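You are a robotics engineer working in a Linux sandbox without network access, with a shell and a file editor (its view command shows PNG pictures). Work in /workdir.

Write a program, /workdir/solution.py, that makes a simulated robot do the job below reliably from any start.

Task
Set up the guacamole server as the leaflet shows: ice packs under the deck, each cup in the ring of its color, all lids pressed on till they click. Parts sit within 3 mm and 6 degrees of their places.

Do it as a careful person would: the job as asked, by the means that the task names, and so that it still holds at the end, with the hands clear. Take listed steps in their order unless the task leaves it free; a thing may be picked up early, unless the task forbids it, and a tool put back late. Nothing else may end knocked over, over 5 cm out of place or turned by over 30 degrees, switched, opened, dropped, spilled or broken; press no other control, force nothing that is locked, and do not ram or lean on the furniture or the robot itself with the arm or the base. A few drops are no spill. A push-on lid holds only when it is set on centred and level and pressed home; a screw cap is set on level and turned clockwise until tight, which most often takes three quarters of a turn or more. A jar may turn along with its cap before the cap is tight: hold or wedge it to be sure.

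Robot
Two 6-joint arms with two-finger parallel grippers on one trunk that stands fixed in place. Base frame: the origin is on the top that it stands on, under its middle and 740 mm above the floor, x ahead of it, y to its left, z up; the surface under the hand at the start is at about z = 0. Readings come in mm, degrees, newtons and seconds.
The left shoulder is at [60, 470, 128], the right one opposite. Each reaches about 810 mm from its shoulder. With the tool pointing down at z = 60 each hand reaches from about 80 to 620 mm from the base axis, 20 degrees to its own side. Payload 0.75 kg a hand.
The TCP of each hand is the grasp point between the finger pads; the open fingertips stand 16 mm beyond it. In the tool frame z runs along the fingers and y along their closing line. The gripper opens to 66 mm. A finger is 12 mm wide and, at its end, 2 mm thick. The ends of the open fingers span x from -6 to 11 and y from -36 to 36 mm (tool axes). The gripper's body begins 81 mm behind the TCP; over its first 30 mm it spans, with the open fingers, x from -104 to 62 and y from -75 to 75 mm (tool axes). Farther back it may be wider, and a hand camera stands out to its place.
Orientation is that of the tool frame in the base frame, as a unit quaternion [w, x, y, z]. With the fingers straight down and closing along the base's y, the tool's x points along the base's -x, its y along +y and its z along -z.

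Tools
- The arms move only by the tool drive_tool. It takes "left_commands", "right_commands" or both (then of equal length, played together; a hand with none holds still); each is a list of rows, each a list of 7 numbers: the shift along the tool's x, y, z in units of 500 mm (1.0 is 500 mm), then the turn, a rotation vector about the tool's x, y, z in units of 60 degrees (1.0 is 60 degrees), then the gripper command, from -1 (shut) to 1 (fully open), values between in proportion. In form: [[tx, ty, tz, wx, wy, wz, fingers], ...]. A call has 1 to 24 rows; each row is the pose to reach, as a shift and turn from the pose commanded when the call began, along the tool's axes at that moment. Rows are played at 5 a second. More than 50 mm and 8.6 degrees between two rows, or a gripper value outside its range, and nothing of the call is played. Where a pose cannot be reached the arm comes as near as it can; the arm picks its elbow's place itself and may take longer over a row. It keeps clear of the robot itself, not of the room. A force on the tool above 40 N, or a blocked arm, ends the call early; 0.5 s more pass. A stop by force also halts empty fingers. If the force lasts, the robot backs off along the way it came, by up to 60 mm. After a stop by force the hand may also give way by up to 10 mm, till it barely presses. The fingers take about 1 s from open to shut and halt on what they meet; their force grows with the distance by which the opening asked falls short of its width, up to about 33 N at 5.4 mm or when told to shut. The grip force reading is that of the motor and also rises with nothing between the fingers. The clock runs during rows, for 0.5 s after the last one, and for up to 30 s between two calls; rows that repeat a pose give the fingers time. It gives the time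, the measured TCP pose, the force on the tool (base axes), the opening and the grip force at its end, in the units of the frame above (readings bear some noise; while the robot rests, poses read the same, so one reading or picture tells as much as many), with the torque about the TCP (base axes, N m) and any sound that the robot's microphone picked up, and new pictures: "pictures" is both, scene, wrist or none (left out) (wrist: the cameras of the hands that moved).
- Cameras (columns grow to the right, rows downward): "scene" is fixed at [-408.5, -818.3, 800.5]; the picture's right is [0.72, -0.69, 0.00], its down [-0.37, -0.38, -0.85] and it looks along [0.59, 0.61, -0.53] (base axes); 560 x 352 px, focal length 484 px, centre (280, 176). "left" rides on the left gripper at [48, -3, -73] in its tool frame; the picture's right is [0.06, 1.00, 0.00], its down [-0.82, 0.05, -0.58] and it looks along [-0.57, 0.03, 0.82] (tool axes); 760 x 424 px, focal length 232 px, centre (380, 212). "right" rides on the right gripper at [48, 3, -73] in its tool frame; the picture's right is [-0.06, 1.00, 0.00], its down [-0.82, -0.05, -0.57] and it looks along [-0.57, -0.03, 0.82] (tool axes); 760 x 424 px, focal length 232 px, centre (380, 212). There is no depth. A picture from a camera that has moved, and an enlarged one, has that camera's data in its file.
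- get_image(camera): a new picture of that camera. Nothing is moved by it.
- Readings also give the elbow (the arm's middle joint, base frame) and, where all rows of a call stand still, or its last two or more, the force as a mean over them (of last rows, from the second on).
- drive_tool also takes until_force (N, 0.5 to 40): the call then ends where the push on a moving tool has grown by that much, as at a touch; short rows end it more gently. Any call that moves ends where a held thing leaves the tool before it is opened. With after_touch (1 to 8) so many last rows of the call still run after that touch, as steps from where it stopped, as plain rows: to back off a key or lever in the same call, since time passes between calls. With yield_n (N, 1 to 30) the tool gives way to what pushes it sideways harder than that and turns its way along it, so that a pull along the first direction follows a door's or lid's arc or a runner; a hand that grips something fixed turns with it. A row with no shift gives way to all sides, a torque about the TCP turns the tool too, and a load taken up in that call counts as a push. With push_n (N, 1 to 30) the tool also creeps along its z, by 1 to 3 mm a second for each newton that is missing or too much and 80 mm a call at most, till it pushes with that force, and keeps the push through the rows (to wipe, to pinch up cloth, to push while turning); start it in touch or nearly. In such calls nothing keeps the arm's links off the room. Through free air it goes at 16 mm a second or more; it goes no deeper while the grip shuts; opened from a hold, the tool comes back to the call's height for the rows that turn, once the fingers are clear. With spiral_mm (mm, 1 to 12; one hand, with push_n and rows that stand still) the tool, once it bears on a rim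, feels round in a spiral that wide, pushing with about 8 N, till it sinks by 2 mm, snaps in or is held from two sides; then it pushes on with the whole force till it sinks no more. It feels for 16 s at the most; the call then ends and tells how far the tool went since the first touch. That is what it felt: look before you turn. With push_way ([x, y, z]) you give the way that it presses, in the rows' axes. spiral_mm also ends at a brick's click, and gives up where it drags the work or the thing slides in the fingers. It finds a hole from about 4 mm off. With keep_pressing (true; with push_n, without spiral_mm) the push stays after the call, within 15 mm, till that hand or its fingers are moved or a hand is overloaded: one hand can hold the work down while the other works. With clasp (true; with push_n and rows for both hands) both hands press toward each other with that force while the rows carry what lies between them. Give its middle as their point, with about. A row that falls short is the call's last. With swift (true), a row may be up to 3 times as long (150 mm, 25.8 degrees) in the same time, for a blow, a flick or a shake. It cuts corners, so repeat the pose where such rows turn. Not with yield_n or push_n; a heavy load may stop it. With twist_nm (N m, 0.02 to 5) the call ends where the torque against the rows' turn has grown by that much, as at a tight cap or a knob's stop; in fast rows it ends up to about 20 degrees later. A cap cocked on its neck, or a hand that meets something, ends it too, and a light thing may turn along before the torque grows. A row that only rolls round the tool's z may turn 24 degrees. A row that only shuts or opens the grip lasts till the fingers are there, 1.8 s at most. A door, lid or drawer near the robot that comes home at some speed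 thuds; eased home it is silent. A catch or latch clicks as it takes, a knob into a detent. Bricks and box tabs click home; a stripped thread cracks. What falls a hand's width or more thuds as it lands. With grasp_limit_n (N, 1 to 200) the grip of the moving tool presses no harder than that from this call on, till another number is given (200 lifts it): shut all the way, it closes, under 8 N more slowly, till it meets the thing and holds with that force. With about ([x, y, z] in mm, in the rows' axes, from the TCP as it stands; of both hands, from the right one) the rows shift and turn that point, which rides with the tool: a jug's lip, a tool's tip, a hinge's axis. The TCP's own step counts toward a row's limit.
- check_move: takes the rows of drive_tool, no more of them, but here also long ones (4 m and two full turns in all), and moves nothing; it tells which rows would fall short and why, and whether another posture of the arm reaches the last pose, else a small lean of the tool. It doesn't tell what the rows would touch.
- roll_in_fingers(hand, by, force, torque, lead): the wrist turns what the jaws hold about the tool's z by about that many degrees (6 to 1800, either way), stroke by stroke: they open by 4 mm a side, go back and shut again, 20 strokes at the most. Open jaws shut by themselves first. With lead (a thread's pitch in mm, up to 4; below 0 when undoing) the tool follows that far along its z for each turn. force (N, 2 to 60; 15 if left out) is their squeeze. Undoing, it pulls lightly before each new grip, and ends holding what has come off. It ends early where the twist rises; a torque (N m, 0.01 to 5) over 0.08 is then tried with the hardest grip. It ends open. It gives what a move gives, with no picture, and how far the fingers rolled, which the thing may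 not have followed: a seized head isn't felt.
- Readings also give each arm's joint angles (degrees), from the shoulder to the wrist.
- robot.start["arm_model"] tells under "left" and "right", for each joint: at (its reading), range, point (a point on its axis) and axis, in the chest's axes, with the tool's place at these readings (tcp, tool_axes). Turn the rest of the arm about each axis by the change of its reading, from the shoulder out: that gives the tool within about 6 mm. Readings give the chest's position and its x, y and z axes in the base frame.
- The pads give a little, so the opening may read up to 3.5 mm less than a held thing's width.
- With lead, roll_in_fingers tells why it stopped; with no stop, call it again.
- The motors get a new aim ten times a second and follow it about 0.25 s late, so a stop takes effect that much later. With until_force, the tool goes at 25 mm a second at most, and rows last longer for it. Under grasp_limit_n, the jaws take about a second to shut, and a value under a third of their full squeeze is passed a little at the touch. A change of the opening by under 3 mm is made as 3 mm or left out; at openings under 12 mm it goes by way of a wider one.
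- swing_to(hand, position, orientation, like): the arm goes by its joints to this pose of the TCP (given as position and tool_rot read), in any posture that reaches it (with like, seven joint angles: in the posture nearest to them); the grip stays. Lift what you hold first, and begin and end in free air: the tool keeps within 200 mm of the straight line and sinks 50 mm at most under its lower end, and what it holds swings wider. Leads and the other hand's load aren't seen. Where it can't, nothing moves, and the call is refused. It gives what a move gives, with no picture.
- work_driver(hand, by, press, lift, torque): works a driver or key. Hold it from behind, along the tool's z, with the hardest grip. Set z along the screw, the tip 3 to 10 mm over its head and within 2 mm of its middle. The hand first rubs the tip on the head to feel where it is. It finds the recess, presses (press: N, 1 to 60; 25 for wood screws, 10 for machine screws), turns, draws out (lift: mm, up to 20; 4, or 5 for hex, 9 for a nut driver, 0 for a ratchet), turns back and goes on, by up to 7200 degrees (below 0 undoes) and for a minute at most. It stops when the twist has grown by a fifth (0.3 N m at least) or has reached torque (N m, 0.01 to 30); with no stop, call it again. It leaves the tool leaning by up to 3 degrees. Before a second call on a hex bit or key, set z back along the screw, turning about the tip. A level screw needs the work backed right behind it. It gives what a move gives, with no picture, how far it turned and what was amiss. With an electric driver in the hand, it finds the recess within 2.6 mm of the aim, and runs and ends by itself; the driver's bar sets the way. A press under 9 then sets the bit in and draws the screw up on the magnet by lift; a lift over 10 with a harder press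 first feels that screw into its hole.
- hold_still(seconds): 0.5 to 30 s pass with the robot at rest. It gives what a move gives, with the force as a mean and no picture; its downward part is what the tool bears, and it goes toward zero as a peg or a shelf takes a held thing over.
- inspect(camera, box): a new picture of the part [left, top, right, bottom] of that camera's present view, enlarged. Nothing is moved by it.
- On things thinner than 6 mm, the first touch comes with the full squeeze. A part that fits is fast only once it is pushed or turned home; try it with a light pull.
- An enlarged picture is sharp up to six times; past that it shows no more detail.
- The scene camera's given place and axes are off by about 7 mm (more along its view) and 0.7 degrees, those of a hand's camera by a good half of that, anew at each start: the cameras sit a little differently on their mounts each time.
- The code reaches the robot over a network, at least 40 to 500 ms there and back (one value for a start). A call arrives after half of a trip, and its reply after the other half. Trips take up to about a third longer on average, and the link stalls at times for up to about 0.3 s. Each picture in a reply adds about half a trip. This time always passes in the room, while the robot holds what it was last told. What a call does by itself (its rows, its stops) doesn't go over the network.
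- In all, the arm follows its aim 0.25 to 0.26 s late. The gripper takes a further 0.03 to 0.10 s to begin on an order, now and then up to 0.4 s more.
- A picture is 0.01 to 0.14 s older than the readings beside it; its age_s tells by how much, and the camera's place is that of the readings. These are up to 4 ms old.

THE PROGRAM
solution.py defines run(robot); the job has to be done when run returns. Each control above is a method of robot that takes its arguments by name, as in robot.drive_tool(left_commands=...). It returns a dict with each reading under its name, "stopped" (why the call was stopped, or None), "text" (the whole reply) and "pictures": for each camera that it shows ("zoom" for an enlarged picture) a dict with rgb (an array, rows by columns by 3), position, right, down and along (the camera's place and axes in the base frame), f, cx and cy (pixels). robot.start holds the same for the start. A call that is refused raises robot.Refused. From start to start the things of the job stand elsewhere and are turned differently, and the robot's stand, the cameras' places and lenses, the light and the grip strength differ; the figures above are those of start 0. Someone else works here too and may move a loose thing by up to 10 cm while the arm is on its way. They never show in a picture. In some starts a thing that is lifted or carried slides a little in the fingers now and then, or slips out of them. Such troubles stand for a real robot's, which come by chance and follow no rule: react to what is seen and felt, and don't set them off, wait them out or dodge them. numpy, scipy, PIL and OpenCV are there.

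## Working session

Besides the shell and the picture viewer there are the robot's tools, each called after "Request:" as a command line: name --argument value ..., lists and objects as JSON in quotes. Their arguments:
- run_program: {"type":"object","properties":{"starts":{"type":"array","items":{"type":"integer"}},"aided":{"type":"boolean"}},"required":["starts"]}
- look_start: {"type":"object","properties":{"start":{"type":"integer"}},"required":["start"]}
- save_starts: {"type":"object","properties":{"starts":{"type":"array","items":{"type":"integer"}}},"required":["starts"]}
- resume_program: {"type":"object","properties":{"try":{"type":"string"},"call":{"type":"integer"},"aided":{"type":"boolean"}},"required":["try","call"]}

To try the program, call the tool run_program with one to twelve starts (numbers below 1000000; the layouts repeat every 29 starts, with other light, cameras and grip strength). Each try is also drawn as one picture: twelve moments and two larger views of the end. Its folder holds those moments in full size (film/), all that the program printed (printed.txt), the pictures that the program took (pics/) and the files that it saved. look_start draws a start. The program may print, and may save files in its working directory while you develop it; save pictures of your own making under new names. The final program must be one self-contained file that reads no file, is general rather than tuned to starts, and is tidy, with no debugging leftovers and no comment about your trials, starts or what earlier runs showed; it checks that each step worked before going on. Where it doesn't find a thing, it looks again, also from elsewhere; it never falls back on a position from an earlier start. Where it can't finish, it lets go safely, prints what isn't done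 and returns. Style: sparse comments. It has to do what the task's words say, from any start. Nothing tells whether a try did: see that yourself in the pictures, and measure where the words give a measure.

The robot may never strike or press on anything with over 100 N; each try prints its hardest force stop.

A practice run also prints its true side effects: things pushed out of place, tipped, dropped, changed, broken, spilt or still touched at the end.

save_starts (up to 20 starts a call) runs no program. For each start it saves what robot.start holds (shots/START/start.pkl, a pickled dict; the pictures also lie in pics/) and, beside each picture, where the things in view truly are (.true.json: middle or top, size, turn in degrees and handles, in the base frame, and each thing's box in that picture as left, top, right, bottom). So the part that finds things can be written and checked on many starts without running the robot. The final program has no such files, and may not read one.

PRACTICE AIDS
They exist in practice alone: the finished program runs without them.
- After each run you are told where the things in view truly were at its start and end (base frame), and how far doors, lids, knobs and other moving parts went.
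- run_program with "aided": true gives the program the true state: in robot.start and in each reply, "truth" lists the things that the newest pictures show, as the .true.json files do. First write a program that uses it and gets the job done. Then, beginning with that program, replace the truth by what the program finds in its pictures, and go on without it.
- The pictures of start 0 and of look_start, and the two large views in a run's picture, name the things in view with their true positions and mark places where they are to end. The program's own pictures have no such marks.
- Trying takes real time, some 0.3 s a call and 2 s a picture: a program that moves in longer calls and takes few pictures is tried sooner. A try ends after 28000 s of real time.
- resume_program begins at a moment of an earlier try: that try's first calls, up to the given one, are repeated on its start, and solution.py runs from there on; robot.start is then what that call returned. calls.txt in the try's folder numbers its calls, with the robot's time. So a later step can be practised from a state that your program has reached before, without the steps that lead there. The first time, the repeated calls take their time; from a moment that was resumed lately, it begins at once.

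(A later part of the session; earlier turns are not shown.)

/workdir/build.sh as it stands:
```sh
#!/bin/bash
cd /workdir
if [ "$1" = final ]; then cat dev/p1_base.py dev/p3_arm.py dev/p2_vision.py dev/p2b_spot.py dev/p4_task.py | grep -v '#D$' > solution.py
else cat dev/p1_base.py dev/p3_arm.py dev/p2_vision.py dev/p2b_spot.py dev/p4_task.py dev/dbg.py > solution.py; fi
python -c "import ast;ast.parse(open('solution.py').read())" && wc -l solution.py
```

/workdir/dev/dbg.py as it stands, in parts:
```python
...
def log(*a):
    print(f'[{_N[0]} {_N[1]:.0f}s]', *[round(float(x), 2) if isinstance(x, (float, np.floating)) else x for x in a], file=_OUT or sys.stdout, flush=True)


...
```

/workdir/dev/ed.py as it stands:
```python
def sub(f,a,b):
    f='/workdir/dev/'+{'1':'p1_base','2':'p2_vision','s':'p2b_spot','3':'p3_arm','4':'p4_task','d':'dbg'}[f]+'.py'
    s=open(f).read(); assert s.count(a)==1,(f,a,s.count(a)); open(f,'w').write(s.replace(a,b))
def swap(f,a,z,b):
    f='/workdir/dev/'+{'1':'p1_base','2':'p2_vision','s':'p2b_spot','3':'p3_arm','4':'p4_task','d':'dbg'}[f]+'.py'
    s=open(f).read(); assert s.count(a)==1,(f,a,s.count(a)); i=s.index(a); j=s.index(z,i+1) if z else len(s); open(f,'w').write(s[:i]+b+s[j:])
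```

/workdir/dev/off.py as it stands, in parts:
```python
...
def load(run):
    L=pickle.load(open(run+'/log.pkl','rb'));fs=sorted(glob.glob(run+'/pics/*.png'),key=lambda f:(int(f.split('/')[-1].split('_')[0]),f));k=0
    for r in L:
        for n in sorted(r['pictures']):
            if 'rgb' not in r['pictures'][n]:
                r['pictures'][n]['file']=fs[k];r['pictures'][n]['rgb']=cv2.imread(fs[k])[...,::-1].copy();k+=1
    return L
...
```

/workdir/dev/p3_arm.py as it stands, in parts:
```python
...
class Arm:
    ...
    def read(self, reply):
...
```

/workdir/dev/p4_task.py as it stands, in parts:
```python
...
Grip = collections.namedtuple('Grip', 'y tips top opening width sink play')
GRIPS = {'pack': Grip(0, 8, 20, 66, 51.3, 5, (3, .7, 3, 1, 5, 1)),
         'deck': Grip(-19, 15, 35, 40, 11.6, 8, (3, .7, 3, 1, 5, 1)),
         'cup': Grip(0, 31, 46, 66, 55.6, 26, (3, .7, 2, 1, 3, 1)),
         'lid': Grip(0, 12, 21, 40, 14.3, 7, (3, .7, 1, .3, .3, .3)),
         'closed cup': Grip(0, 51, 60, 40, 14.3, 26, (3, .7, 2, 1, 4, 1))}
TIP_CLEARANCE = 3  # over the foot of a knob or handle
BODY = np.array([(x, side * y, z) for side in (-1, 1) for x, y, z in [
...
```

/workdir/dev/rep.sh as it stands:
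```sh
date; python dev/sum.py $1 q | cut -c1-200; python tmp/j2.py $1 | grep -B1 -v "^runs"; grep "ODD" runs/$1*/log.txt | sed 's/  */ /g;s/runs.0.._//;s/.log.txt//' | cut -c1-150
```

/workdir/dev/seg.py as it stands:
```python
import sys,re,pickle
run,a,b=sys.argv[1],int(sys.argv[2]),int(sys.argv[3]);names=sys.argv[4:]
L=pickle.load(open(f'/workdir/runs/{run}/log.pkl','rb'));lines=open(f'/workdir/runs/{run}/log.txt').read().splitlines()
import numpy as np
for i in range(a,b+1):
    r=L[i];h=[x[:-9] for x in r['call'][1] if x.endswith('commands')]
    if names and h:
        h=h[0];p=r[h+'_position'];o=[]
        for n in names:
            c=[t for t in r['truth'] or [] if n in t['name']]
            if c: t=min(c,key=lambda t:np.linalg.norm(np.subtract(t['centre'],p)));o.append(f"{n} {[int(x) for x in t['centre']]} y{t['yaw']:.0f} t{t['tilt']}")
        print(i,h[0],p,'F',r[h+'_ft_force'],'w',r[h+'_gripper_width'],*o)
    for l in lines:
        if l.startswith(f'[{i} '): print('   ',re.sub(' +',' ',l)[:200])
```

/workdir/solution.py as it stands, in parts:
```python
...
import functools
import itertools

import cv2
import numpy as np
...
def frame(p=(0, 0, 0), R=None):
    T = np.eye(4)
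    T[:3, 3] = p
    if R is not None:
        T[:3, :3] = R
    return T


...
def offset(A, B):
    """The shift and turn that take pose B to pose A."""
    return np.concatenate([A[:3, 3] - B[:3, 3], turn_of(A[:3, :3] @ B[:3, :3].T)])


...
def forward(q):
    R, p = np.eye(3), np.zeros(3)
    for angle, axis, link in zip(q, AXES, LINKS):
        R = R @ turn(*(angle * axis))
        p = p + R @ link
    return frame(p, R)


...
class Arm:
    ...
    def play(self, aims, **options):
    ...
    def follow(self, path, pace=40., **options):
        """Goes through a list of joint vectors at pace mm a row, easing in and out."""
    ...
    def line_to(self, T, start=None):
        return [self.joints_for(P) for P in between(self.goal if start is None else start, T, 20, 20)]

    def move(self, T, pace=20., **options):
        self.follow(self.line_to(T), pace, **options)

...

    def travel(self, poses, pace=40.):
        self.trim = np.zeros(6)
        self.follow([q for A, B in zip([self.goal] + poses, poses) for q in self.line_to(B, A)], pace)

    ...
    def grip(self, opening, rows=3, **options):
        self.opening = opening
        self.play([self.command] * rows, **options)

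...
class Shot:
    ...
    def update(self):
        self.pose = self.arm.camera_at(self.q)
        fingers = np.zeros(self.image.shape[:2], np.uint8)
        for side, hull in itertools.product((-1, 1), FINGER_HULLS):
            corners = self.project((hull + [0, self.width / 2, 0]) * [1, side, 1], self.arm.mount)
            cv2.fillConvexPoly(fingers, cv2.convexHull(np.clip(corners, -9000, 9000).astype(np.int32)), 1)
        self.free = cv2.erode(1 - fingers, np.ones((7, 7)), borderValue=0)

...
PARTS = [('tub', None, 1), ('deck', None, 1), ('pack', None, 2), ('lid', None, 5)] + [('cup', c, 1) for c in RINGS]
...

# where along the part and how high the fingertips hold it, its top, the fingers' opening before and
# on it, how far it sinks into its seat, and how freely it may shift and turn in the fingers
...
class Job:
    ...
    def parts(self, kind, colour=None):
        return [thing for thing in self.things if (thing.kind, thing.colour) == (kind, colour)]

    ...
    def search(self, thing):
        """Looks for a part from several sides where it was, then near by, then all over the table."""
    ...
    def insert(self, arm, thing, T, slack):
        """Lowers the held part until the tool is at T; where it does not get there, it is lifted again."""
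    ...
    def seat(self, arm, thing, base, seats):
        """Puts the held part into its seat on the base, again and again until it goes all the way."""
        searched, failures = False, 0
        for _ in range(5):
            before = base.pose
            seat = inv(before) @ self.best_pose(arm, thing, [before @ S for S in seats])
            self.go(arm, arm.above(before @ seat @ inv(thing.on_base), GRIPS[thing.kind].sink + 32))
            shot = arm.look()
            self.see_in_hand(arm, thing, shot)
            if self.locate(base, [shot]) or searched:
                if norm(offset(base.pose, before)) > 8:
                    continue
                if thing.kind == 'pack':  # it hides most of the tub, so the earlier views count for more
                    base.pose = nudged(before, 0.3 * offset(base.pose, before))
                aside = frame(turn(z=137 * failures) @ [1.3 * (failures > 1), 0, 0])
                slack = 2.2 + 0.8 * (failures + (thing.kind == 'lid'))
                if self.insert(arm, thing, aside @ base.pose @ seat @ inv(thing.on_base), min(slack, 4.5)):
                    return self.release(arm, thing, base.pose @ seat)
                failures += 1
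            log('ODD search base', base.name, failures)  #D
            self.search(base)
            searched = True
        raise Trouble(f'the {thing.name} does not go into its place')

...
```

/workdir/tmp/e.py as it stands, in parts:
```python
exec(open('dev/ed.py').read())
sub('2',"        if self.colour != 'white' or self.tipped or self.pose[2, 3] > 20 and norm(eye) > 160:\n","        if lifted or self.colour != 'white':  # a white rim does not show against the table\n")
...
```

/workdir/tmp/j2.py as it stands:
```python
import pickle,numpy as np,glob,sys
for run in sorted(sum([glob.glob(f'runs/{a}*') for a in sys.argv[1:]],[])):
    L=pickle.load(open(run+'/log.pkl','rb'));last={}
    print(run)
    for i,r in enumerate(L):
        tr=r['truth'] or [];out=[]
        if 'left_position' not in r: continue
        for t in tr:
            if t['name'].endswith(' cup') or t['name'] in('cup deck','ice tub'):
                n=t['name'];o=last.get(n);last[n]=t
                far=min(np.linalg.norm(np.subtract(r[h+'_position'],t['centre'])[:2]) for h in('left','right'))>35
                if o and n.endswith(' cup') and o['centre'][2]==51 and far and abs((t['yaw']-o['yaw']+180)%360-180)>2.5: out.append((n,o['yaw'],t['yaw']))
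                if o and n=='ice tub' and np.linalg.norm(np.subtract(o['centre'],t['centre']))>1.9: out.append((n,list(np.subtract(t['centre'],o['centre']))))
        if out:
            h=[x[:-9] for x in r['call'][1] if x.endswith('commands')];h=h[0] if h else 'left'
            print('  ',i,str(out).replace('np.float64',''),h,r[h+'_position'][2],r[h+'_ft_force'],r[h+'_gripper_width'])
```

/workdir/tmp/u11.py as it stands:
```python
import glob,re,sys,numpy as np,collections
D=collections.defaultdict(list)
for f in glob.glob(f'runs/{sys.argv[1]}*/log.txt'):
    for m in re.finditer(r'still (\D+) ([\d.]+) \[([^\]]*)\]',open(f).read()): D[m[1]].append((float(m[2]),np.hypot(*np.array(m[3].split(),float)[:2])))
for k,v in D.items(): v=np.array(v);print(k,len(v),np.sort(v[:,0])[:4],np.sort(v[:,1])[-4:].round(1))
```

```bash
cd /workdir && python dev/seg.py 045_start66 448 468 lid "purple cup" tub | grep -v "route" | cut -c1-190; python dev/seg.py 045_start65 321 328 lid  | grep -v "route" | cut -c1-190
```

```text
448 r [285.3, 108.3, 125.2] F [-6.7, -17.7, -4.2] w 14.3 lid [283, 111, 114] y-149 t4 purple cup [363, 109, 51] y-54 t0 tub [320, 181, 25] y-91 t0
449 r [285.3, 108.5, 125.3] F [-7.1, -18.5, -4.3] w 14.3 lid [283, 111, 114] y-149 t4 purple cup [363, 109, 51] y-54 t0 tub [320, 181, 25] y-91 t0
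    [449 964s] in hand lid 0.89 [ 0.7 -0. -1.5 -0. 0.1 0. ] err [-0.5 -1.1 2.5] tilt 4 3.1
    [449 964s] locate deck 0.94 [-0.1 -1.7 0.3 -0.2 0. 0.1] err [-0.7 -0.5 -0.5] tilt 0 0.2
450 r [286.3, 108.1, 112.2] F [-6.5, -18.0, -4.1] w 14.3 lid [284, 111, 101] y-149 t2 purple cup [363, 109, 51] y-54 t0 tub [320, 181, 25] y-91 t0
    [450 967s] miss 26 [ 1.55 -0.46 1.43 0.24 -0.3 -0.29] [ -6.5 -18. -4.1]
451 r [287.3, 107.7, 104.5] F [-7.2, -19.0, -3.1] w 14.3 lid [285, 110, 93] y-149 t2 purple cup [363, 109, 51] y-54 t0 tub [320, 181, 25] y-91 t0
    [451 968s] miss 18 [ 0.65 0.29 1.28 0.43 -0.11 0.06] [ -7.2 -19. -3.1]
452 r [287.4, 107.8, 99.7] F [-3.4, -9.0, -0.5] w 14.3 lid [285, 110, 89] y-149 t1 purple cup [363, 109, 51] y-54 t0 tub [320, 181, 25] y-91 t0
    [452 970s] miss 12 [ 0.6 0.27 0.1 0.19 -0.03 0.06] [-3.4 -9. -0.5]
453 r [288.0, 108.8, 90.2] F [-3.1, -9.3, 4.3] w 14.3 lid [285, 111, 79] y-149 t0 purple cup [363, 109, 51] y-54 t0 tub [320, 181, 25] y-91 t0
454 r [288.0, 108.9, 90.2] F [-7.6, -18.7, 3.8] w 14.3 lid [285, 111, 79] y-149 t0 purple cup [363, 109, 51] y-54 t0 tub [320, 181, 25] y-91 t0
    [454 973s] down lid [-0.2 0.6 2.3 0. -0.3 -0.1] F [ -7.6 -18.7 3.8]
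    [454 973s] rub [ 0.05 -0.56 -2.3 ] [ -7.6 -18.7 3.8] 
455 r [288.2, 109.3, 90.7] F [2.9, 7.2, -0.6] w 14.3 lid [286, 112, 79] y-149 t1 purple cup [363, 109, 51] y-55 t0 tub [320, 181, 25] y-91 t0
456 r [288.1, 109.6, 89.8] F [7.3, 18.4, 1.8] w 24.3 lid [285, 108, 79] y-149 t0 purple cup [365, 107, 51] y-81 t0 tub [320, 179, 25] y-92 t0
457 r [287.4, 109.0, 113.4] F [9.2, 22.7, 1.5] w 24.3 lid [285, 108, 79] y-149 t0 purple cup [365, 107, 51] y-81 t0 tub [320, 179, 25] y-92 t0
458 r [286.9, 109.2, 113.9] F [3.0, 6.9, -2.3] w 0.0 lid [285, 108, 79] y-149 t0 purple cup [365, 107, 51] y-81 t0 tub [320, 179, 25] y-92 t0
459 r [287.6, 111.1, 110.1] F [7.9, 22.5, 0.3] w 0.0 lid [285, 108, 79] y-149 t0 purple cup [365, 107, 51] y-81 t0 tub [320, 179, 25] y-92 t0
    [459 982s] miss 15 [ 0.53 -1.14 3.34 0.22 0.03 -0.44] [ 7.9 22.5 0.3]
460 r [287.8, 110.4, 107.4] F [-5.7, -15.2, -2.3] w 0.0 lid [285, 108, 79] y-149 t0 purple cup [365, 107, 51] y-81 t0 tub [320, 179, 25] y-92 t0
    [460 983s] miss 9 [ 0.37 -0.41 0.13 0.08 0. 0.02] [ -5.7 -15.2 -2.3]
461 r [288.1, 110.9, 101.2] F [-6.1, -15.9, -1.8] w 0.0 lid [286, 108, 79] y-149 t0 purple cup [365, 107, 51] y-81 t0 tub [320, 179, 25] y-92 t0
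    [461 985s] press 7 [ 0.13 -0.86 -2.52 0.08 0.23 0.28] [ -6.1 -15.9 -1.8]
462 r [288.2, 110.5, 100.7] F [3.9, 8.2, 15.0] w 0.0 lid [285, 108, 79] y-149 t0 purple cup [365, 107, 51] y-81 t0 tub [320, 179, 25] y-92 t0
    [462 987s] press 10 [ 0.02 -0.47 -2.03 0.01 0.14 0.34] [ 3.9 8.2 15. ]
463 r [288.4, 110.3, 100.6] F [0.7, 1.3, 13.3] w 0.0 lid [285, 108, 79] y-149 t0 purple cup [365, 107, 51] y-81 t0 tub [320, 179, 25] y-92 t0
    [463 988s] press 13 [-0.17 -0.27 -1.93 0.07 0.06 0.33] [ 0.7 1.3 13.3]
464 r [287.9, 109.7, 100.4] F [1.7, 4.5, 15.8] w 0.0 lid [285, 107, 78] y-148 t1 purple cup [365, 107, 51] y-81 t0 tub [320, 179, 25] y-92 t0
    [464 990s] press 16 [ 0.37 0.34 -1.72 0.21 -0.12 0.3 ] [ 1.7 4.5 15.8]
465 r [288.1, 109.6, 99.6] F [-1.0, -5.2, 14.0] w 0.0 lid [285, 107, 78] y-148 t0 purple cup [365, 107, 51] y-81 t0 tub [320, 179, 25] y-92 t0
    [465 992s] TEXT heard: snap
    [465 992s] press 19 [ 0.23 0.46 -0.88 0.52 -0.33 0.33] [-1. -5.2 14. ]
466 r [287.9, 110.2, 99.6] F [3.0, 7.6, 9.6] w 0.0 lid [285, 107, 78] y-148 t0 purple cup [365, 107, 51] y-81 t0 tub [320, 179, 25] y-92 t0
467 r [287.7, 110.6, 113.9] F [6.7, 16.3, -0.1] w 0.0 lid [285, 108, 78] y-148 t0 purple cup [365, 107, 51] y-81 t0 tub [320, 179, 25] y-92 t0
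468 r [293.4, -473.0, 251.5] F [-6.4, -0.8, -6.8] w 0.0 lid [129, -255, 11] y71 t0 purple cup [365, 107, 51] y-81 t0 tub [320, 179, 25] y-92 t0
321 l [270.8, 58.4, 110.9] F [-0.1, -1.1, 3.6] w 14.3 lid [267, 59, 96] y11 t0
    [321 634s] miss 18 [ 0.13 -0.99 0.59 -0.18 0.14 0.08] [-0.1 -1.1 3.6]
322 l [270.8, 57.0, 106.3] F [0.6, -1.9, 3.1] w 14.3 lid [267, 58, 91] y11 t0
    [322 636s] miss 12 [ 0.07 0.64 -0.85 0.33 0.11 -0.21] [ 0.6 -1.9 3.1]
323 l [270.6, 57.1, 93.9] F [0.6, -2.6, 6.6] w 14.3 lid [267, 58, 79] y11 t0
324 l [270.8, 56.8, 92.9] F [3.5, -7.7, 10.0] w 14.3 lid [267, 57, 78] y11 t0
    [324 639s] TEXT heard: snap
    [324 639s] down lid [ 0. -0.7 -0.5 -0.4 -0.1 0.2] F [ 3.5 -7.7 10. ]
    [324 639s] rub [-0.03 0.85 0.54] [ 3.5 -7.7 10. ] 
325 l [270.4, 57.3, 93.0] F [0.3, 0.0, -5.5] w 14.3 lid [267, 58, 78] y11 t0
326 l [270.9, 57.4, 93.5] F [1.2, -1.5, -4.3] w 24.3 lid [267, 58, 78] y11 t0
327 l [270.9, 57.7, 116.8] F [0.2, -2.0, -5.5] w 24.3 lid [267, 58, 78] y11 t0
    [327 644s] early snap ODD
328 l [270.1, 60.3, 194.2] F [0.4, -0.9, -5.7] w 66.0 lid [267, 58, 78] y11 t0
```

```bash
cd /workdir && cat > tmp/u12.py <<'E'
import pickle,glob,re,sys,numpy as np
from scipy.spatial.transform import Rotation as Ro
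out=[]
for run in sorted(sum([glob.glob(f'runs/{a}*') for a in sys.argv[1:]],[])):
    try: L=pickle.load(open(run+'/log.pkl','rb'))
    except Exception: continue
    txt=open(run+'/log.txt').read()
    for m in re.finditer(r'\[(\d+) \d+s\]\s+press 10 ',txt):
        p=int(m[1]);h=[x[:-9] for x in L[p]['call'][1] if x.endswith('commands')][0]
        o=max(i for i in range(p) if 20<L[i].get(h+'_gripper_width',0)<28 and L[i-1].get(h+'_gripper_width',0)<16)
        z=lambda i:L[i][h+'_position'][2]
        w,*v=L[o][h+'_tool_rot'];R=Ro.from_quat([*v,w]).as_matrix()
        spin=max([abs((a['yaw']-b['yaw']+180)%360-180) for a in L[o]['truth'] or [] for b in L[o-1]['truth'] or [] if a['name']==b['name'] and a['name'].endswith(' cup')],default=0)
        out.append((round(12-(z(p)-z(o-2)),1),run[5:],o,h,round(z(o-1)-z(o-2),1),round(z(o)-z(o-1),1),round(float(np.degrees(np.arccos(-R[2,2])))),spin))
out.sort()
print(len(out),np.percentile([o[0] for o in out],[5,25,50,75,95]))
for k,o in enumerate(out):
    if k<14 or o[-1]>1 or o[5]<-.4: print(k,o)
E
python tmp/u12.py 039 04
```

```text
152 [0.4   0.8   1.2   1.8   2.945]
0 (-0.1, '042_start56', 321, 'right', 0.4, 0.8, 3, 0.0)
1 (0.1, '044_start75', 306, 'right', 0.1, 0.5, 1, 0.0)
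2 (0.2, '044_start71', 380, 'right', 1.7, 0.0, 4, 0.0)
3 (0.3, '040_start21', 401, 'right', 0.3, 0.4, 2, 0.0)
4 (0.3, '042_start47', 349, 'right', 0.8, 0.4, 4, 0.0)
5 (0.3, '045_start63', 362, 'right', 3.7, 0.2, 4, 0.0)
6 (0.4, '041_start57', 288, 'right', 0.5, 0.7, 3, 0.0)
7 (0.4, '043_start56', 384, 'right', 3.5, 0.2, 8, 0.0)
8 (0.4, '044_start71', 344, 'right', 0.4, 0.4, 4, 0.0)
9 (0.4, '044_start75', 408, 'right', 0.3, 0.2, 1, 0.0)
10 (0.5, '040_start17', 285, 'right', 3.4, -0.5, 10, 0.0)
11 (0.5, '040_start24', 395, 'right', 0.4, 0.4, 11, 0.0)
12 (0.5, '043_start61', 410, 'right', 0.8, 1.0, 1, 0.0)
13 (0.5, '044_start69', 326, 'left', 0.3, 0.6, 2, 0.0)
81 (1.2, '044_start67', 430, 'right', 0.8, -1.1, 10, 0.0)
98 (1.5, '045_start66', 456, 'right', 0.5, -0.9, 18, 26.0)
```

```bash
cd /workdir && python - <<'E'
exec(open('dev/ed.py').read())
sub('4',"'deck': Grip(-19, 15,","'deck': Grip(-19, 17,")
sub('4',"'lid': Grip(0, 12,","'lid': Grip(0, 14,")
sub('4',"'closed cup': Grip(0, 51,","'closed cup': Grip(0, 53,")
sub('4',"TIP_CLEARANCE = 3","TIP_CLEARANCE = 5")
E
./build.sh
```

```text
1577 solution.py
```

Request:
run_program --starts '[66,76,77,78,79,80]' --aided true

```text
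start 66: the program ran to its end; ended at 1059 s after 497 calls; force stops 0; side effects: none; picture: runs/046_start66/film.png
truly, at the start (base frame, mm): ice tub middle [320.0, 179.0, 25.0], turned -91.0 degrees; ice pack middle [576.0, 466.0, 10.0], turned 162.0 degrees; ice pack middle [431.0, 381.0, 10.0], turned 14.0 degrees; cup deck middle [262.0, 462.0, 18.0], turned 84.0 degrees; green cup middle [366.0, 2.0, 23.0], turned -99.0 degrees; red cup middle [58.0, -111.0, 23.0], turned -52.0 degrees; purple cup middle [478.0, -35.0, 23.0], turned -55.0 degrees; yellow cup middle [476.0, 63.0, 23.0], turned 33.0 degrees; white cup middle [379.0, -199.0, 23.0], turned 76.0 degrees; cup lid middle [277.0, 3.0, 11.0], turned -78.0 degrees; cup lid middle [126.0, 145.0, 11.0], turned -34.0 degrees; cup lid middle [129.0, -255.0, 11.0], turned 71.0 degrees; cup lid middle [511.0, -191.0, 11.0], turned 167.0 degrees; cup lid middle [256.0, -130.0, 11.0], turned 47.0 degrees; tall glass middle [427.0, -298.0, 45.0], turned -90.0 degrees; pit collar middle [342.0, -293.0, 12.0], turned -90.0 degrees
truly, at the end (base frame, mm): ice tub middle [319.0, 179.0, 25.0], turned -91.0 degrees; cup deck middle [319.0, 178.0, 61.0], turned -91.0 degrees; green cup middle [364.0, 178.0, 51.0], turned -86.0 degrees; red cup middle [366.0, 250.0, 51.0], turned -9.0 degrees; purple cup middle [363.0, 104.0, 51.0], turned -145.0 degrees; yellow cup middle [287.0, 252.0, 51.0], turned 34.0 degrees; white cup middle [285.0, 108.0, 51.0], turned -89.0 degrees; cup lid middle [366.0, 250.0, 78.0], turned -49.0 degrees; cup lid middle [287.0, 252.0, 78.0], turned -6.0 degrees; cup lid middle [363.0, 104.0, 78.0], turned -126.0 degrees; cup lid middle [285.0, 108.0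, 78.0], turned -150.0 degrees; cup lid middle [364.0, 178.0, 78.0], turned 76.0 degrees; tall glass middle [342.0, -380.0, 45.0], turned -90.0 degrees; sprouting rack middle [317.0, -570.0, 41.0], turned -90.0 degrees; pit collar middle [254.0, -380.0, 12.0], turned -90.0 degrees; tall glass middle [427.0, -380.0, 45.0], turned -90.0 degrees
The server is set up.

start 76: the program ran to its end; ended at 915 s after 493 calls; force stops 0; side effects: none; picture: runs/046_start76/film.png
truly, at the start (base frame, mm): ice tub middle [307.0, -20.0, 25.0], turned -90.0 degrees; ice pack middle [471.0, 213.0, 10.0], turned 178.0 degrees; ice pack middle [463.0, 35.0, 10.0], turned 31.0 degrees; cup deck middle [270.0, 277.0, 18.0], turned -74.0 degrees; green cup middle [330.0, -190.0, 23.0], turned 7.0 degrees; red cup middle [339.0, -393.0, 23.0], turned -127.0 degrees; purple cup middle [530.0, -313.0, 23.0], turned 33.0 degrees; yellow cup middle [469.0, -182.0, 23.0], turned -41.0 degrees; white cup middle [400.0, -275.0, 23.0], turned -81.0 degrees; cup lid middle [133.0, -101.0, 11.0], turned 157.0 degrees; cup lid middle [283.0, -293.0, 11.0], turned -96.0 degrees; cup lid middle [165.0, -220.0, 11.0], turned 68.0 degrees; cup lid middle [458.0, -412.0, 11.0], turned -109.0 degrees; cup lid middle [481.0, -93.0, 11.0], turned -90.0 degrees; guacamole server leaflet middle [642.0, -31.0, 133.0], turned -91.0 degrees; pit collar middle [254.0, -493.0, 12.0], turned -90.0 degrees
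truly, at the end (base frame, mm): ice tub middle [295.0, 9.0, 25.0], turned -89.0 degrees; cup deck middle [295.0, 10.0, 61.0], turned -89.0 degrees; green cup middle [340.0, 10.0, 51.0], turned 23.0 degrees; red cup middle [339.0, 82.0, 51.0], turned 38.0 degrees; purple cup middle [342.0, -62.0, 51.0], turned 1.0 degrees; yellow cup middle [260.0, 82.0, 51.0], turned -5.0 degrees; white cup middle [262.0, -64.0, 51.0], turned -49.0 degrees; cup lid middle [260.0, 82.0, 78.0], turned -172.0 degrees; cup lid middle [342.0, -62.0, 78.0], turned -80.0 degrees; cup lid middle [340.0, 10.0, 78.0], turned 68.0 degrees; cup lid middle [262.0, -64.0, 78.0], turned -79.0 degrees; cup lid middle [339.0, 82.0, 78.0], turned -59.0 degrees; pit collar middle [254.0, -493.0, 12.0], turned -90.0 degrees; pit collar middle [342.0, -493.0, 12.0], turned -90.0 degrees; tall glass middle [342.0, -580.0, 45.0], turned -90.0 degrees; tall glass middle [427.0, -498.0, 45.0], turned -90.0 degrees
The server is set up.

start 77: the program ran to its end; ended at 897 s after 496 calls; force stops 0; side effects: none; picture: runs/046_start77/film.png
truly, at the start (base frame, mm): ice tub middle [319.0, 98.0, 25.0], turned -87.0 degrees; ice pack middle [464.0, 492.0, 10.0], turned 22.0 degrees; ice pack middle [479.0, 92.0, 10.0], turned 5.0 degrees; cup deck middle [281.0, 384.0, 18.0], turned 77.0 degrees; green cup middle [375.0, -203.0, 23.0], turned 57.0 degrees; red cup middle [555.0, -192.0, 23.0], turned -3.0 degrees; purple cup middle [136.0, -188.0, 23.0], turned -111.0 degrees; yellow cup middle [165.0, 14.0, 23.0], turned -76.0 degrees; white cup middle [132.0, 99.0, 23.0], turned 104.0 degrees; cup lid middle [237.0, -95.0, 11.0], turned -117.0 degrees; cup lid middle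 [248.0, -197.0, 11.0], turned -90.0 degrees; cup lid middle [219.0, -291.0, 11.0], turned -125.0 degrees; cup lid middle [564.0, -306.0, 11.0], turned -44.0 degrees; cup lid middle [480.0, -85.0, 11.0], turned -160.0 degrees; pit collar middle [342.0, -393.0, 12.0], turned -90.0 degrees; pit collar middle [254.0, -393.0, 12.0], turned -90.0 degrees
truly, at the end (base frame, mm): ice tub middle [319.0, 98.0, 25.0], turned -87.0 degrees; cup deck middle [319.0, 97.0, 61.0], turned -88.0 degrees; green cup middle [365.0, 99.0, 51.0], turned -87.0 degrees; red cup middle [362.0, 171.0, 51.0], turned 77.0 degrees; purple cup middle [368.0, 27.0, 51.0], turned -137.0 degrees; yellow cup middle [282.0, 168.0, 51.0], turned -58.0 degrees; white cup middle [288.0, 24.0, 51.0], turned 136.0 degrees; cup lid middle [282.0, 168.0, 78.0], turned -84.0 degrees; cup lid middle [365.0, 99.0, 78.0], turned 108.0 degrees; cup lid middle [368.0, 27.0, 78.0], turned -32.0 degrees; cup lid middle [288.0, 24.0, 78.0], turned 4.0 degrees; cup lid middle [362.0, 171.0, 78.0], turned -97.0 degrees; tall glass middle [342.0, -480.0, 45.0], turned -90.0 degrees; pit collar middle [254.0, -480.0, 12.0], turned -90.0 degrees; tall glass middle [427.0, -480.0, 45.0], turned -90.0 degrees; pit collar middle [254.0, -393.0, 12.0], turned -90.0 degrees
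The server is set up.

start 78: the program ran to its end; ended at 1010 s after 515 calls; force stops 0; side effects: none; picture: runs/046_start78/film.png
truly, at the start (base frame, mm): ice tub middle [237.0, 63.0, 25.0], turned -179.0 degrees; ice pack middle [462.0, 269.0, 10.0], turned -172.0 degrees; ice pack middle [433.0, 55.0, 10.0], turned -29.0 degrees; cup deck middle [239.0, 285.0, 18.0], turned 15.0 degrees; green cup middle [342.0, -135.0, 23.0], turned -76.0 degrees; red cup middle [305.0, -395.0, 23.0], turned -66.0 degrees; purple cup middle [447.0, -219.0, 23.0], turned -122.0 degrees; yellow cup middle [323.0, -302.0, 23.0], turned 89.0 degrees; white cup middle [647.0, -258.0, 23.0], turned 79.0 degrees; cup lid middle [143.0, -184.0, 11.0], turned -130.0 degrees; cup lid middle [146.0, -321.0, 11.0], turned 107.0 degrees; cup lid middle [242.0, -182.0, 11.0], turned -74.0 degrees; cup lid middle [435.0, -331.0, 11.0], turned 20.0 degrees; cup lid middle [492.0, -130.0, 11.0], turned -90.0 degrees; guacamole server leaflet middle [638.0, 25.0, 133.0], turned -90.0 degrees; tall glass middle [427.0, -498.0, 45.0], turned -90.0 degrees
truly, at the end (base frame, mm): ice tub middle [237.0, 63.0, 25.0], turned -179.0 degrees; cup deck middle [236.0, 63.0, 61.0], turned 1.0 degrees; green cup middle [236.0, 109.0, 51.0], turned -88.0 degrees; red cup middle [164.0, 107.0, 51.0], turned 55.0 degrees; purple cup middle [308.0, 111.0, 51.0], turned 114.0 degrees; yellow cup middle [165.0, 30.0, 51.0], turned 180.0 degrees; white cup middle [308.0, 30.0, 51.0], turned 50.0 degrees; cup lid middle [236.0, 109.0, 78.0], turned -115.0 degrees; cup lid middle [165.0, 30.0, 78.0], turned 138.0 degrees; cup lid middle [308.0, 111.0, 78.0], turned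 -59.0 degrees; cup lid middle [308.0, 30.0, 78.0], turned 65.0 degrees; cup lid middle [164.0, 107.0, 78.0], turned -58.0 degrees; pit collar middle [342.0, -493.0, 12.0], turned -90.0 degrees; tall glass middle [342.0, -580.0, 45.0], turned -90.0 degrees; tall glass middle [427.0, -498.0, 45.0], turned -90.0 degrees; pit collar middle [254.0, -493.0, 12.0], turned -90.0 degrees
Trying again: the right hand was stopped: stopped in row 8 (right hand): the held thing left the tool; the commanded pose is now the measured one
Trying again: the right hand was stopped: stopped in row 8 (right hand): the held thing left the tool; the commanded pose is now the measured one
The server is set up.

start 79: the program ran to its end; ended at 930 s after 467 calls; force stops 0; side effects: none; picture: runs/046_start79/film.png
truly, at the start (base frame, mm): ice tub middle [218.0, 18.0, 25.0], turned 17.0 degrees; ice pack middle [417.0, 330.0, 10.0], turned -130.0 degrees; ice pack middle [453.0, 130.0, 10.0], turned -6.0 degrees; cup deck middle [153.0, 256.0, 18.0], turned -172.0 degrees; green cup middle [340.0, -173.0, 23.0], turned -98.0 degrees; red cup middle [347.0, -404.0, 23.0], turned -139.0 degrees; purple cup middle [565.0, -304.0, 23.0], turned 110.0 degrees; yellow cup middle [448.0, -180.0, 23.0], turned -43.0 degrees; white cup middle [413.0, -303.0, 23.0], turned -58.0 degrees; cup lid middle [221.0, -181.0, 11.0], turned -70.0 degrees; cup lid middle [68.0, -226.0, 11.0], turned 53.0 degrees; cup lid middle [155.0, -346.0, 11.0], turned 11.0 degrees; cup lid middle [510.0, -425.0, 11.0], turned -27.0 degrees; cup lid middle [437.0, -39.0, 11.0], turned -81.0 degrees; tall glass middle [427.0, -498.0, 45.0], turned -90.0 degrees; pit collar middle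 [342.0, -493.0, 12.0], turned -90.0 degrees
truly, at the end (base frame, mm): ice tub middle [218.0, 18.0, 25.0], turned 17.0 degrees; cup deck middle [218.0, 18.0, 61.0], turned -163.0 degrees; green cup middle [231.0, -27.0, 51.0], turned -95.0 degrees; red cup middle [299.0, -5.0, 51.0], turned -137.0 degrees; purple cup middle [162.0, -48.0, 51.0], turned -97.0 degrees; yellow cup middle [276.0, 71.0, 51.0], turned -24.0 degrees; white cup middle [139.0, 27.0, 51.0], turned -41.0 degrees; cup lid middle [139.0, 27.0, 78.0], turned -82.0 degrees; cup lid middle [299.0, -5.0, 78.0], turned 25.0 degrees; cup lid middle [231.0, -27.0, 78.0], turned 28.0 degrees; cup lid middle [162.0, -48.0, 78.0], turned 51.0 degrees; cup lid middle [276.0, 71.0, 78.0], turned -63.0 degrees; pit collar middle [342.0, -493.0, 12.0], turned -90.0 degrees; tall glass middle [342.0, -580.0, 45.0], turned -90.0 degrees; pit collar middle [254.0, -493.0, 12.0], turned -90.0 degrees; tall glass middle [427.0, -498.0, 45.0], turned -90.0 degrees
Trying again: the left hand was stopped: stopped in row 5 (left hand): the held thing left the tool; the commanded pose is now the measured one
The server is set up.

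start 80: the program ran to its end; ended at 835 s after 457 calls; force stops 0; side effects: none; picture: runs/046_start80/film.png
truly, at the start (base frame, mm): ice tub middle [191.0, 139.0, 25.0], turned 169.0 degrees; ice pack middle [447.0, 404.0, 10.0], turned 9.0 degrees; ice pack middle [445.0, 255.0, 10.0], turned 0.0 degrees; cup deck middle [285.0, 420.0, 18.0], turned -74.0 degrees; green cup middle [253.0, -89.0, 23.0], turned 98.0 degrees; red cup middle [360.0, -310.0, 23.0], turned -69.0 degrees; purple cup middle [538.0, -195.0, 23.0], turned -54.0 degrees; yellow cup middle [460.0, -43.0, 23.0], turned -92.0 degrees; white cup middle [362.0, -214.0, 23.0], turned -123.0 degrees; cup lid middle [111.0, -94.0, 11.0], turned -61.0 degrees; cup lid middle [359.0, -68.0, 11.0], turned -68.0 degrees; cup lid middle [115.0, -201.0, 11.0], turned -157.0 degrees; cup lid middle [466.0, -318.0, 11.0], turned 133.0 degrees; cup lid middle [420.0, 65.0, 11.0], turned -58.0 degrees; guacamole server leaflet middle [624.0, 137.0, 133.0], turned -94.0 degrees; pit collar middle [342.0, -393.0, 12.0], turned -90.0 degrees
truly, at the end (base frame, mm): ice tub middle [191.0, 138.0, 25.0], turned 169.0 degrees; cup deck middle [191.0, 139.0, 61.0], turned 169.0 degrees; green cup middle [182.0, 93.0, 51.0], turned 133.0 degrees; red cup middle [254.0, 80.0, 51.0], turned 56.0 degrees; purple cup middle [112.0, 107.0, 51.0], turned 42.0 degrees; yellow cup middle [267.0, 157.0, 51.0], turned -104.0 degrees; white cup middle [127.0, 186.0, 51.0], turned 63.0 degrees; cup lid middle [127.0, 186.0, 78.0], turned -57.0 degrees; cup lid middle [112.0, 107.0, 78.0], turned -35.0 degrees; cup lid middle [182.0, 93.0, 78.0], turned -152.0 degrees; cup lid middle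 [254.0, 80.0, 78.0], turned -103.0 degrees; cup lid middle [267.0, 157.0, 78.0], turned -69.0 degrees; tall glass middle [342.0, -480.0, 45.0], turned -90.0 degrees; pit collar middle [254.0, -480.0, 12.0], turned -90.0 degrees; tall glass middle [427.0, -480.0, 45.0], turned -90.0 degrees; pit collar middle [254.0, -393.0, 12.0], turned -90.0 degrees
The server is set up.
```

```bash
cd /workdir && bash dev/rep.sh 046; python tmp/u12.py 046 | head -4;  python tmp/u11.py 046 | grep lid; grep -h "TRUE in hand lid" runs/046*/log.txt | sed 's/.*lid \[//;s/\].*tilt//' | awk '{printf "%s/%s ",$3,$4}'
```

```text
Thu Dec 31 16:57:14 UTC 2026
== 046_start66 The server is set up. | packs [(0, 0, 0, 0), (1, 0, 0, 0)] snaps 5 downs [2, 1, 6, 5] relays 0 maxF 24 [497 1058s] cpu 43.85
  MOVED 61 177 ice pack 60 [431.0, 381.0, 10.0] -> [474.0, 318.0, 10.0] 0
== 046_start76 The server is set up. | packs [(0, 0, 0, 0), (-1, -1, 0, 0)] snaps 5 downs [2, 1, 5, 5] relays 1 maxF 23 [493 915s] cpu 45.74
  MOVED 55 141 ice tub 54 [307.0, -20.0, 25.0] -> [295.0, 8.0, 25.0] 0
== 046_start77 The server is set up. | packs [(-1, -1, 0, 0), (0, 1, 0, 0)] snaps 5 downs [2, 1, 5, 5] relays 2 maxF 25 [496 897s] cpu 50.64
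== 046_start78 Trying again: the right hand was stopped: stopped in row 8 (right hand): the held thing left the tool; the commanded pose is now the measured one
Tryi | packs [(-1, -1, 0, 0), (1, -2, 0, 0)] snaps 5 downs [2, 1, 5, 5] relays 0 maxF 23 [515 1010s] cpu 53.16
  MOVED 143 300 purple cup 142 [447.0, -219.0, 23.0] -> [380.0, -207.0, 27.0] 74
  MOVED 172 373 purple cup 171 [375.0, -210.0, 27.0] -> [401.0, -228.0, 23.0] 0
== 046_start79 Trying again: the left hand was stopped: stopped in row 5 (left hand): the held thing left the tool; the commanded pose is now the measured one
The se | packs [(0, 0, 0, 0), (0, -1, 0, 0)] snaps 5 downs [2, 1, 5, 5] relays 0 maxF 25 [467 930s] cpu 42.04
  MOVED 94 228 ice pack 93 [416.0, 330.0, 42.0] -> [417.0, 329.0, 10.0] 0
== 046_start80 The server is set up. | packs [(0, 0, 0, 0), (0, -1, 0, 0)] snaps 5 downs [2, 1, 5, 5] relays 0 maxF 25 [457 835s] cpu 42.71
runs/046_start76
   55 [('ice tub', [(-12.0), (28.0), (0.0)])] left 128.7 [-8.8, 16.9, -4.4] 66.0
   149 [('ice tub', [(0.0), (2.0), (0.0)])] left 30.0 [0.8, -4.6, -0.2] 60.9
start66:[63 181s] still pack 0.0 [-1.64 6.19 -0.23 0.01 0.01 0.71] ODD
start66:[164 390s] rub [-0.52 1.14 -2.59] [-2.8 3. 10.9] ODD
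start66:[172 402s] ODD search base deck 1
start66:[197 467s] route left 25.76 [ 62.65 -110.4 104.98] [198.09 -30.39 144.37] ODD
start66:[209 491s] route left 33.37 [368.97 254.28 132.14] [251.03 13.58 155. ] ODD
start66:[454 971s] still lid 0.44 [1.32 0.28 0.13 0. 0. 0. ] ODD
start76:[92 214s] ODD search base tub 0
start76:[130 295s] ODD search base tub 0
start79:[329 685s] still lid 0.46 [ 0.29 0.3 -0.51 0.01 0.04 -0. ] ODD
start79:[397 804s] still lid 0.52 [ 0.11 -0.06 -0.78 -0.04 0.01 -0. ] ODD
30 [0.89  1.6   2.3   3.075 4.63 ]
0 (0.5, '046_start80', 434, 'right', 1.9, 0.0, 10, 0.0)
1 (0.8, '046_start76', 332, 'right', 0.2, 1.3, 19, 0.0)
2 (1.0, '046_start79', 377, 'right', 0.4, 1.3, 3, 0.0)
lid 31 [0.44 0.46 0.52 0.58] [1.  1.  1.1 1.3]
17.7/0 18.1/0 21.3/2 21./0 19./0 18.8/0 19.7/2 19.2/0 19.8/0 18.7/1 20.5/2 19.1/0 19.5/1 18.3/0 19.7/0 18.7/0 20.3/1 20.7/0 20.3/0 20.7/0 20.1/1 19.4/1 19.3/0 18.2/0 19.8/0 19./0 20./1 18.7/2 18.3/0 20.8/1 18.9/0 
```

```bash
cd /workdir && cat > tmp/u13.py <<'E'
import pickle,glob,re,sys,numpy as np,collections
D=collections.defaultdict(list)
for run in sorted(sum([glob.glob(f'runs/{a}*') for a in sys.argv[1:]],[])):
    try: L=pickle.load(open(run+'/log.pkl','rb'))
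    except Exception: continue
    if run[5:] in('041_start56','042_start55'): continue
    for m in re.finditer(r'\[(\d+) \d+s\]\s+down (\D+) \[([^\]]*)\]',open(run+'/log.txt').read()):
        i=int(m[1]);k=m[2].split()[-1];z=float(m[3].split()[2]);h=[x[:-9] for x in L[i]['call'][1] if x.endswith('commands')][0]
        n={'pack':'ice pack','deck':'cup deck','lid':'cup lid'}.get(k,m[2]);c=[t for t in L[i]['truth'] or [] if t['name']==n]
        if not c: continue
        t=min(c,key=lambda t:np.linalg.norm(np.subtract(t['centre'],L[i][h+'_position'])))
        D[k,t['centre'][2]].append(z if z<2.2 else z)
        if z>2.2 or t['centre'][2]>dict(pack=16,deck=61,cup=51,lid=79)[k]: print(run[5:],i,k,z,t['centre'][2],t['tilt'])
for k in sorted(D): print(k,len(D[k]),np.percentile(D[k],[0,10,50,90,100]).round(1))
E
python tmp/u13.py 04
```

```text
040_start18 69 pack 5.9 22.0 2
040_start18 85 pack 5.0 21.0 3
040_start21 69 pack 0.5 17.0 0
040_start21 237 cup 0.6 52.0 1
040_start23 96 pack 0.8 17.0 1
040_start23 304 cup 1.1 52.0 1
040_start24 187 cup 1.4 52.0 3
040_start24 358 lid 2.5 80.0 4
041_start47 69 pack 5.1 21.0 1
041_start54 214 cup -0.5 52.0 2
041_start57 320 lid 0.7 80.0 1
042_start47 416 lid -1.5 80.0 0
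042_start56 118 pack 2.8 19.0 3
042_start56 166 deck 2.7 64.0 3
043_start55 95 pack 1.6 18.0 0
043_start55 131 pack 5.4 22.0 2
043_start56 122 pack 0.5 17.0 0
043_start56 195 cup 1.3 52.0 1
043_start56 267 cup -0.2 52.0 2
043_start60 267 cup 0.6 52.0 2
043_start61 306 lid 0.8 80.0 0
043_start62 75 pack 5.0 22.0 1
043_start62 254 cup 4.1 51.0 1
044_start67 98 pack -0.3 17.0 0
044_start67 124 deck 2.9 64.0 2
044_start69 255 cup -0.2 52.0 3
044_start70 90 pack 3.1 19.0 3
044_start71 75 pack 0.7 17.0 1
044_start71 200 cup 1.5 52.0 2
044_start71 224 cup 1.0 52.0 2
044_start71 248 cup 1.1 52.0 2
044_start73 76 pack 2.8 19.0 3
044_start73 108 pack 2.7 19.0 3
044_start74 75 pack 1.2 18.0 0
045_start63 76 pack 0.4 17.0 1
045_start63 204 cup 0.2 52.0 3
045_start64 76 pack 5.0 21.0 2
045_start65 76 pack 2.7 18.0 1
045_start66 211 cup 2.3 52.0 1
045_start66 454 lid 2.3 79.0 0
045_start66 493 lid -0.7 80.0 3
045_start68 200 cup 0.2 52.0 1
045_start68 252 cup 2.2 52.0 2
045_start68 280 cup 2.7 52.0 1
045_start68 305 cup 0.6 52.0 1
045_start69 76 pack 1.3 17.0 0
045_start69 224 cup 2.1 52.0 2
046_start66 163 cup 2.3 51.0 0
046_start76 147 pack 1.2 17.0 0
046_start76 223 cup 0.8 52.0 1
046_start77 471 lid 2.5 79.0 0
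046_start78 260 cup 2.0 52.0 2
046_start79 76 pack 1.5 18.0 0
046_start79 226 cup 1.7 52.0 1
046_start79 276 cup 0.5 52.0 1
046_start80 101 pack -0.2 17.0 0
('cup', 51.0) 161 [-1.5 -0.2  0.6  1.2  4.1]
('cup', 52.0) 22 [-0.5 -0.2  1.   2.2  2.7]
('deck', 61.0) 35 [-1.  -0.6 -0.3 -0.   0.3]
('deck', 64.0) 2 [2.7 2.7 2.8 2.9 2.9]
('lid', 78.0) 4 [-0.5 -0.4 -0.2 -0.1  0. ]
('lid', 79.0) 171 [-1.7 -0.6  0.4  1.   2.5]
('lid', 80.0) 5 [-1.5 -1.2  0.7  1.8  2.5]
('pack', 16.0) 50 [-1.3 -1.  -0.6  0.1  0.8]
('pack', 17.0) 9 [-0.3 -0.2  0.5  1.2  1.3]
('pack', 18.0) 4 [1.2 1.3 1.6 2.4 2.7]
('pack', 19.0) 4 [2.7 2.7 2.8 3.  3.1]
('pack', 21.0) 3 [5.  5.  5.  5.1 5.1]
('pack', 22.0) 3 [5.  5.1 5.4 5.8 5.9]
```

```bash
cd /workdir && python - <<'E'
exec(open('dev/ed.py').read())
swap('4','# where along the part and how high','TIP_CLEARANCE =','''# where along the part and how high the fingertips hold it, its top, the fingers' opening before and on it,
# how far it sinks into its seat and may seem to fall short, and how freely it may shift and turn in the fingers
Grip = collections.namedtuple('Grip', 'y tips top opening width sink slack play')
GRIPS = {'pack': Grip(0, 8, 20, 66, 51.3, 5, 2.2, (3, .7, 3, 1, 5, 1)),
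         'deck': Grip(-19, 17, 35, 40, 11.6, 8, 2.2, (3, .7, 3, 1, 5, 1)),
         'cup': Grip(0, 31, 46, 66, 55.6, 26, 3.6, (3, .7, 2, 1, 3, 1)),
         'lid': Grip(0, 14, 21, 40, 14.3, 7, 3, (3, .7, 1, .3, .3, .3)),
         'closed cup': Grip(0, 53, 60, 40, 14.3, 26, 3.6, (3, .7, 2, 1, 4, 1))}
''')
sub('4','''                slack = 2.2 + 0.8 * (failures + (thing.kind == 'lid'))
                if self.insert(arm, thing, aside @ base.pose @ seat @ inv(thing.on_base), min(slack, 4.5)):''',
'''                slack = min(grip.slack + 0.6 * failures, 4.5)
                if self.insert(arm, thing, aside @ base.pose @ seat @ inv(thing.on_base), slack):''')
sub('4','        searched, failures = False, 0\n','        grip, searched, failures = GRIPS[thing.kind], False, 0\n')
sub('4','GRIPS[thing.kind].sink + 32','grip.sink + 32')
E
./build.sh final; python -m pyflakes solution.py 2>&1 | head; awk 'length>120{print FILENAME": "FNR": "length}' solution.py; grep -n "log(\|note(" solution.py; python - <<'E'
import ast,collections
t=ast.parse(open('/workdir/solution.py').read())
use=collections.Counter();defs=set()
for n in ast.walk(t):
    if isinstance(n,ast.Name): (defs.add(n.id) if isinstance(n.ctx,ast.Store) else use.update([n.id]))
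    if isinstance(n,ast.Attribute): (defs.add(n.attr) if isinstance(n.ctx,ast.Store) else use.update([n.attr]))
    if isinstance(n,(ast.FunctionDef,ast.ClassDef)): defs.add(n.name)
    if isinstance(n,ast.alias): defs.add(n.asname or n.name)
print('unused',[d for d in defs if not use[d]])
for f in ast.walk(t):
    if isinstance(f,ast.FunctionDef):
        ld={n.id for n in ast.walk(f) if isinstance(n,ast.Name) and isinstance(n.ctx,ast.Load)}
        st={n.id for n in ast.walk(f) if isinstance(n,ast.Name) and isinstance(n.ctx,ast.Store)}|{a.arg for a in f.args.args}
        if st-ld-{'_'}: print(f.name,st-ld-{'_'})
E
grep -n "options" solution.py
```

```text
1438 solution.py
python3.13: No module named pyflakes
solution.py: 112: 121
solution.py: 151: 122
solution.py: 277: 123
solution.py: 1040: 123
solution.py: 1051: 121
379:        masks['edge'] = np.hypot(*np.gradient(np.log(blur(self.image.mean(2), 1.2) + 10))) > 0.013
422:        level = np.einsum('nkc,nc->nk', np.log(abs(shades) / self.white + 0.08), edges[:, 3])
858:            tint = norm(blur(np.log(shot.balanced + 0.05), 2.5) @ (np.eye(3) - 1 / 3), axis=2)
unused ['_', 'run', '__init__']
release {'self'}
insert {'self'}
184:    def play(self, aims, **options):
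193:                self.read(self.robot.drive_tool(**{self.hand + '_commands': rows}, **options))
202:    def follow(self, path, pace=40., **options):
220:        self.play(aims, **options)
228:    def move(self, T, pace=20., **options):
229:        self.follow(self.line_to(T), pace, **options)
318:    def grip(self, opening, rows=3, **options):
320:        self.play([self.command] * rows, **options)
```

```bash
cd /workdir && python - <<'E'
import glob,re
n=0
for f in sorted(glob.glob('runs/0[2-4]*/log.txt')):
    T=open(f).read().splitlines();last=None;o=[]
    if not any('survey' in l for l in T): continue
    n+=1
    for l in T:
        m=re.search(r'gripped (\D+)',l)
        if m: last=m[1].strip()
        if 'TROUBLE' in l and ('left the tool' in l or 'slipped' in l): o.append(last)
    if o: print(f[5:-8],o,open(f[:-7]+'printed.txt').read().strip().splitlines()[-1][:60])
print(n)
E
for n in 112 151 277 1040 1051; do sed -n ${n}p solution.py; done
```

```text
029_start20 ['pack'] The server is set up.
041_start54 ['yellow cup'] The server is set up.
041_start57 ['white cup'] The server is set up.
042_start43 ['deck', 'deck', 'green cup'] The server is set up.
044_start70 ['yellow cup'] The server is set up.
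045_start66 ['pack', 'pack'] The server is set up.
045_start68 ['pack'] The server is set up.
046_start78 ['purple cup', 'purple cup'] The server is set up.
046_start79 ['pack'] The server is set up.
60
    return np.array([offset(forward(q + e) @ frame(point), forward(q) @ frame(point)) for e in 0.01 * np.eye(6)]).T * 100
        self.clicks += any('heard' in line and ('snap' in line or 'click' in line) for line in reply['text'].splitlines())
            self.trim = np.clip(self.trim + means @ np.linalg.solve(effects, miss[[0, 1, 2, 5]] * [.5, .5, .3, .5]), -2, 2)
            missing = [f'{colour or "a"} {kind}' for kind, colour, count in PARTS if len(self.parts(kind, colour)) < count]
        """Poses to try for a part: where it was, round about, and with several views also on top of others or fallen."""
```

```bash
cd /workdir && python - <<'E'
exec(open('dev/ed.py').read())
sub('3','''    return np.array([offset(forward(q + e) @ frame(point), forward(q) @ frame(point)) for e in 0.01 * np.eye(6)]).T * 100''',
'''    here = forward(q) @ frame(point)
    return np.array([offset(forward(q + e) @ frame(point), here) for e in 0.01 * np.eye(6)]).T * 100''')
sub('3','''        self.clicks += any('heard' in line and ('snap' in line or 'click' in line) for line in reply['text'].splitlines())''',
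'''        self.clicks += bool(re.search('heard.*(snap|click)', reply['text']))''')
sub('1','import itertools\n','import itertools\nimport re\n')
sub('3','''            self.trim = np.clip(self.trim + means @ np.linalg.solve(effects, miss[[0, 1, 2, 5]] * [.5, .5, .3, .5]), -2, 2)''',
'''            change = means @ np.linalg.solve(effects, miss[[0, 1, 2, 5]] * [.5, .5, .3, .5])
            self.trim = np.clip(self.trim + change, -2, 2)''')
sub('4','''            missing = [f'{colour or "a"} {kind}' for kind, colour, count in PARTS if len(self.parts(kind, colour)) < count]''',
'''            missing = [f'{colour or "a"} {kind}' for kind, colour, count in PARTS
                       if len(self.parts(kind, colour)) < count]''')
sub('4','"""Poses to try for a part: where it was, round about, and with several views also on top of others or fallen."""','"""Poses to try: where the part was, round about, and with several views also on top of others or fallen."""')
sub('3','def follow(self, path, pace=40., **options):','def follow(self, path, pace):')
sub('3','        self.play(aims, **options)\n','        self.play(aims)\n')
sub('3','''    def move(self, T, pace=20., **options):
        self.follow(self.line_to(T), pace, **options)''','''    def move(self, T, pace):
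        self.follow(self.line_to(T), pace)''')
sub('3','def grip(self, opening, rows=3, **options):','def grip(self, opening, rows=3):')
sub('3','* rows, **options)','* rows)')
sub('3','def travel(self, poses, pace=40.):','def travel(self, poses, pace):')
E
./build.sh final; grep -n "\.move(" solution.py | cut -c1-130; awk 'length>120' solution.py; grep -n -B3 "^# -----" solution.py | head -60; cp solution.py tmp/final_a.py
```

```text
1442 solution.py
261:        self.move(self.above(self.goal, height), 10)
272:            self.move(self.above(T, height), 4)
299:            self.move(frame(shift - 2 * UP) @ T, 1.5)
1251:            arm.move(T, 4)
1255:        arm.move(arm.above(T, max(grip.sink + 16, 10 - arm.way_to(T)[2])), 10)
1288:            arm.move(arm.above(T, 1), 3)
1294:        arm.move(arm.above(T, 20), 8)
19-    """A step did not work."""
20-
21-
22:# ---------------------------------------------------------------- geometry
--
88-    return turn(z=heading) @ turn(y=180 - lean)
89-
90-
91:# ---------------------------------------------------------------- arms
--
329-        return Shot(self, self.reply['pictures'][self.hand])
330-
331-
332:# ---------------------------------------------------------------- pictures
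--
437-        return np.where(score.max(1) > 0, miss, np.nan), rates
438-
439-
440:# ---------------------------------------------------------------- the parts and their outlines
--
614-        return edges
615-
616-
617:# ---------------------------------------------------------------- fitting
--
712-        shot.pose = shot.arm.camera_at(shot.q)
713-
714-
715:# ---------------------------------------------------------------- finding
--
887-        return ndimage.map_coordinates(self.gaps, cells.T[::-1], order=1, mode='nearest')
888-
889-
890:# ---------------------------------------------------------------- the job
```

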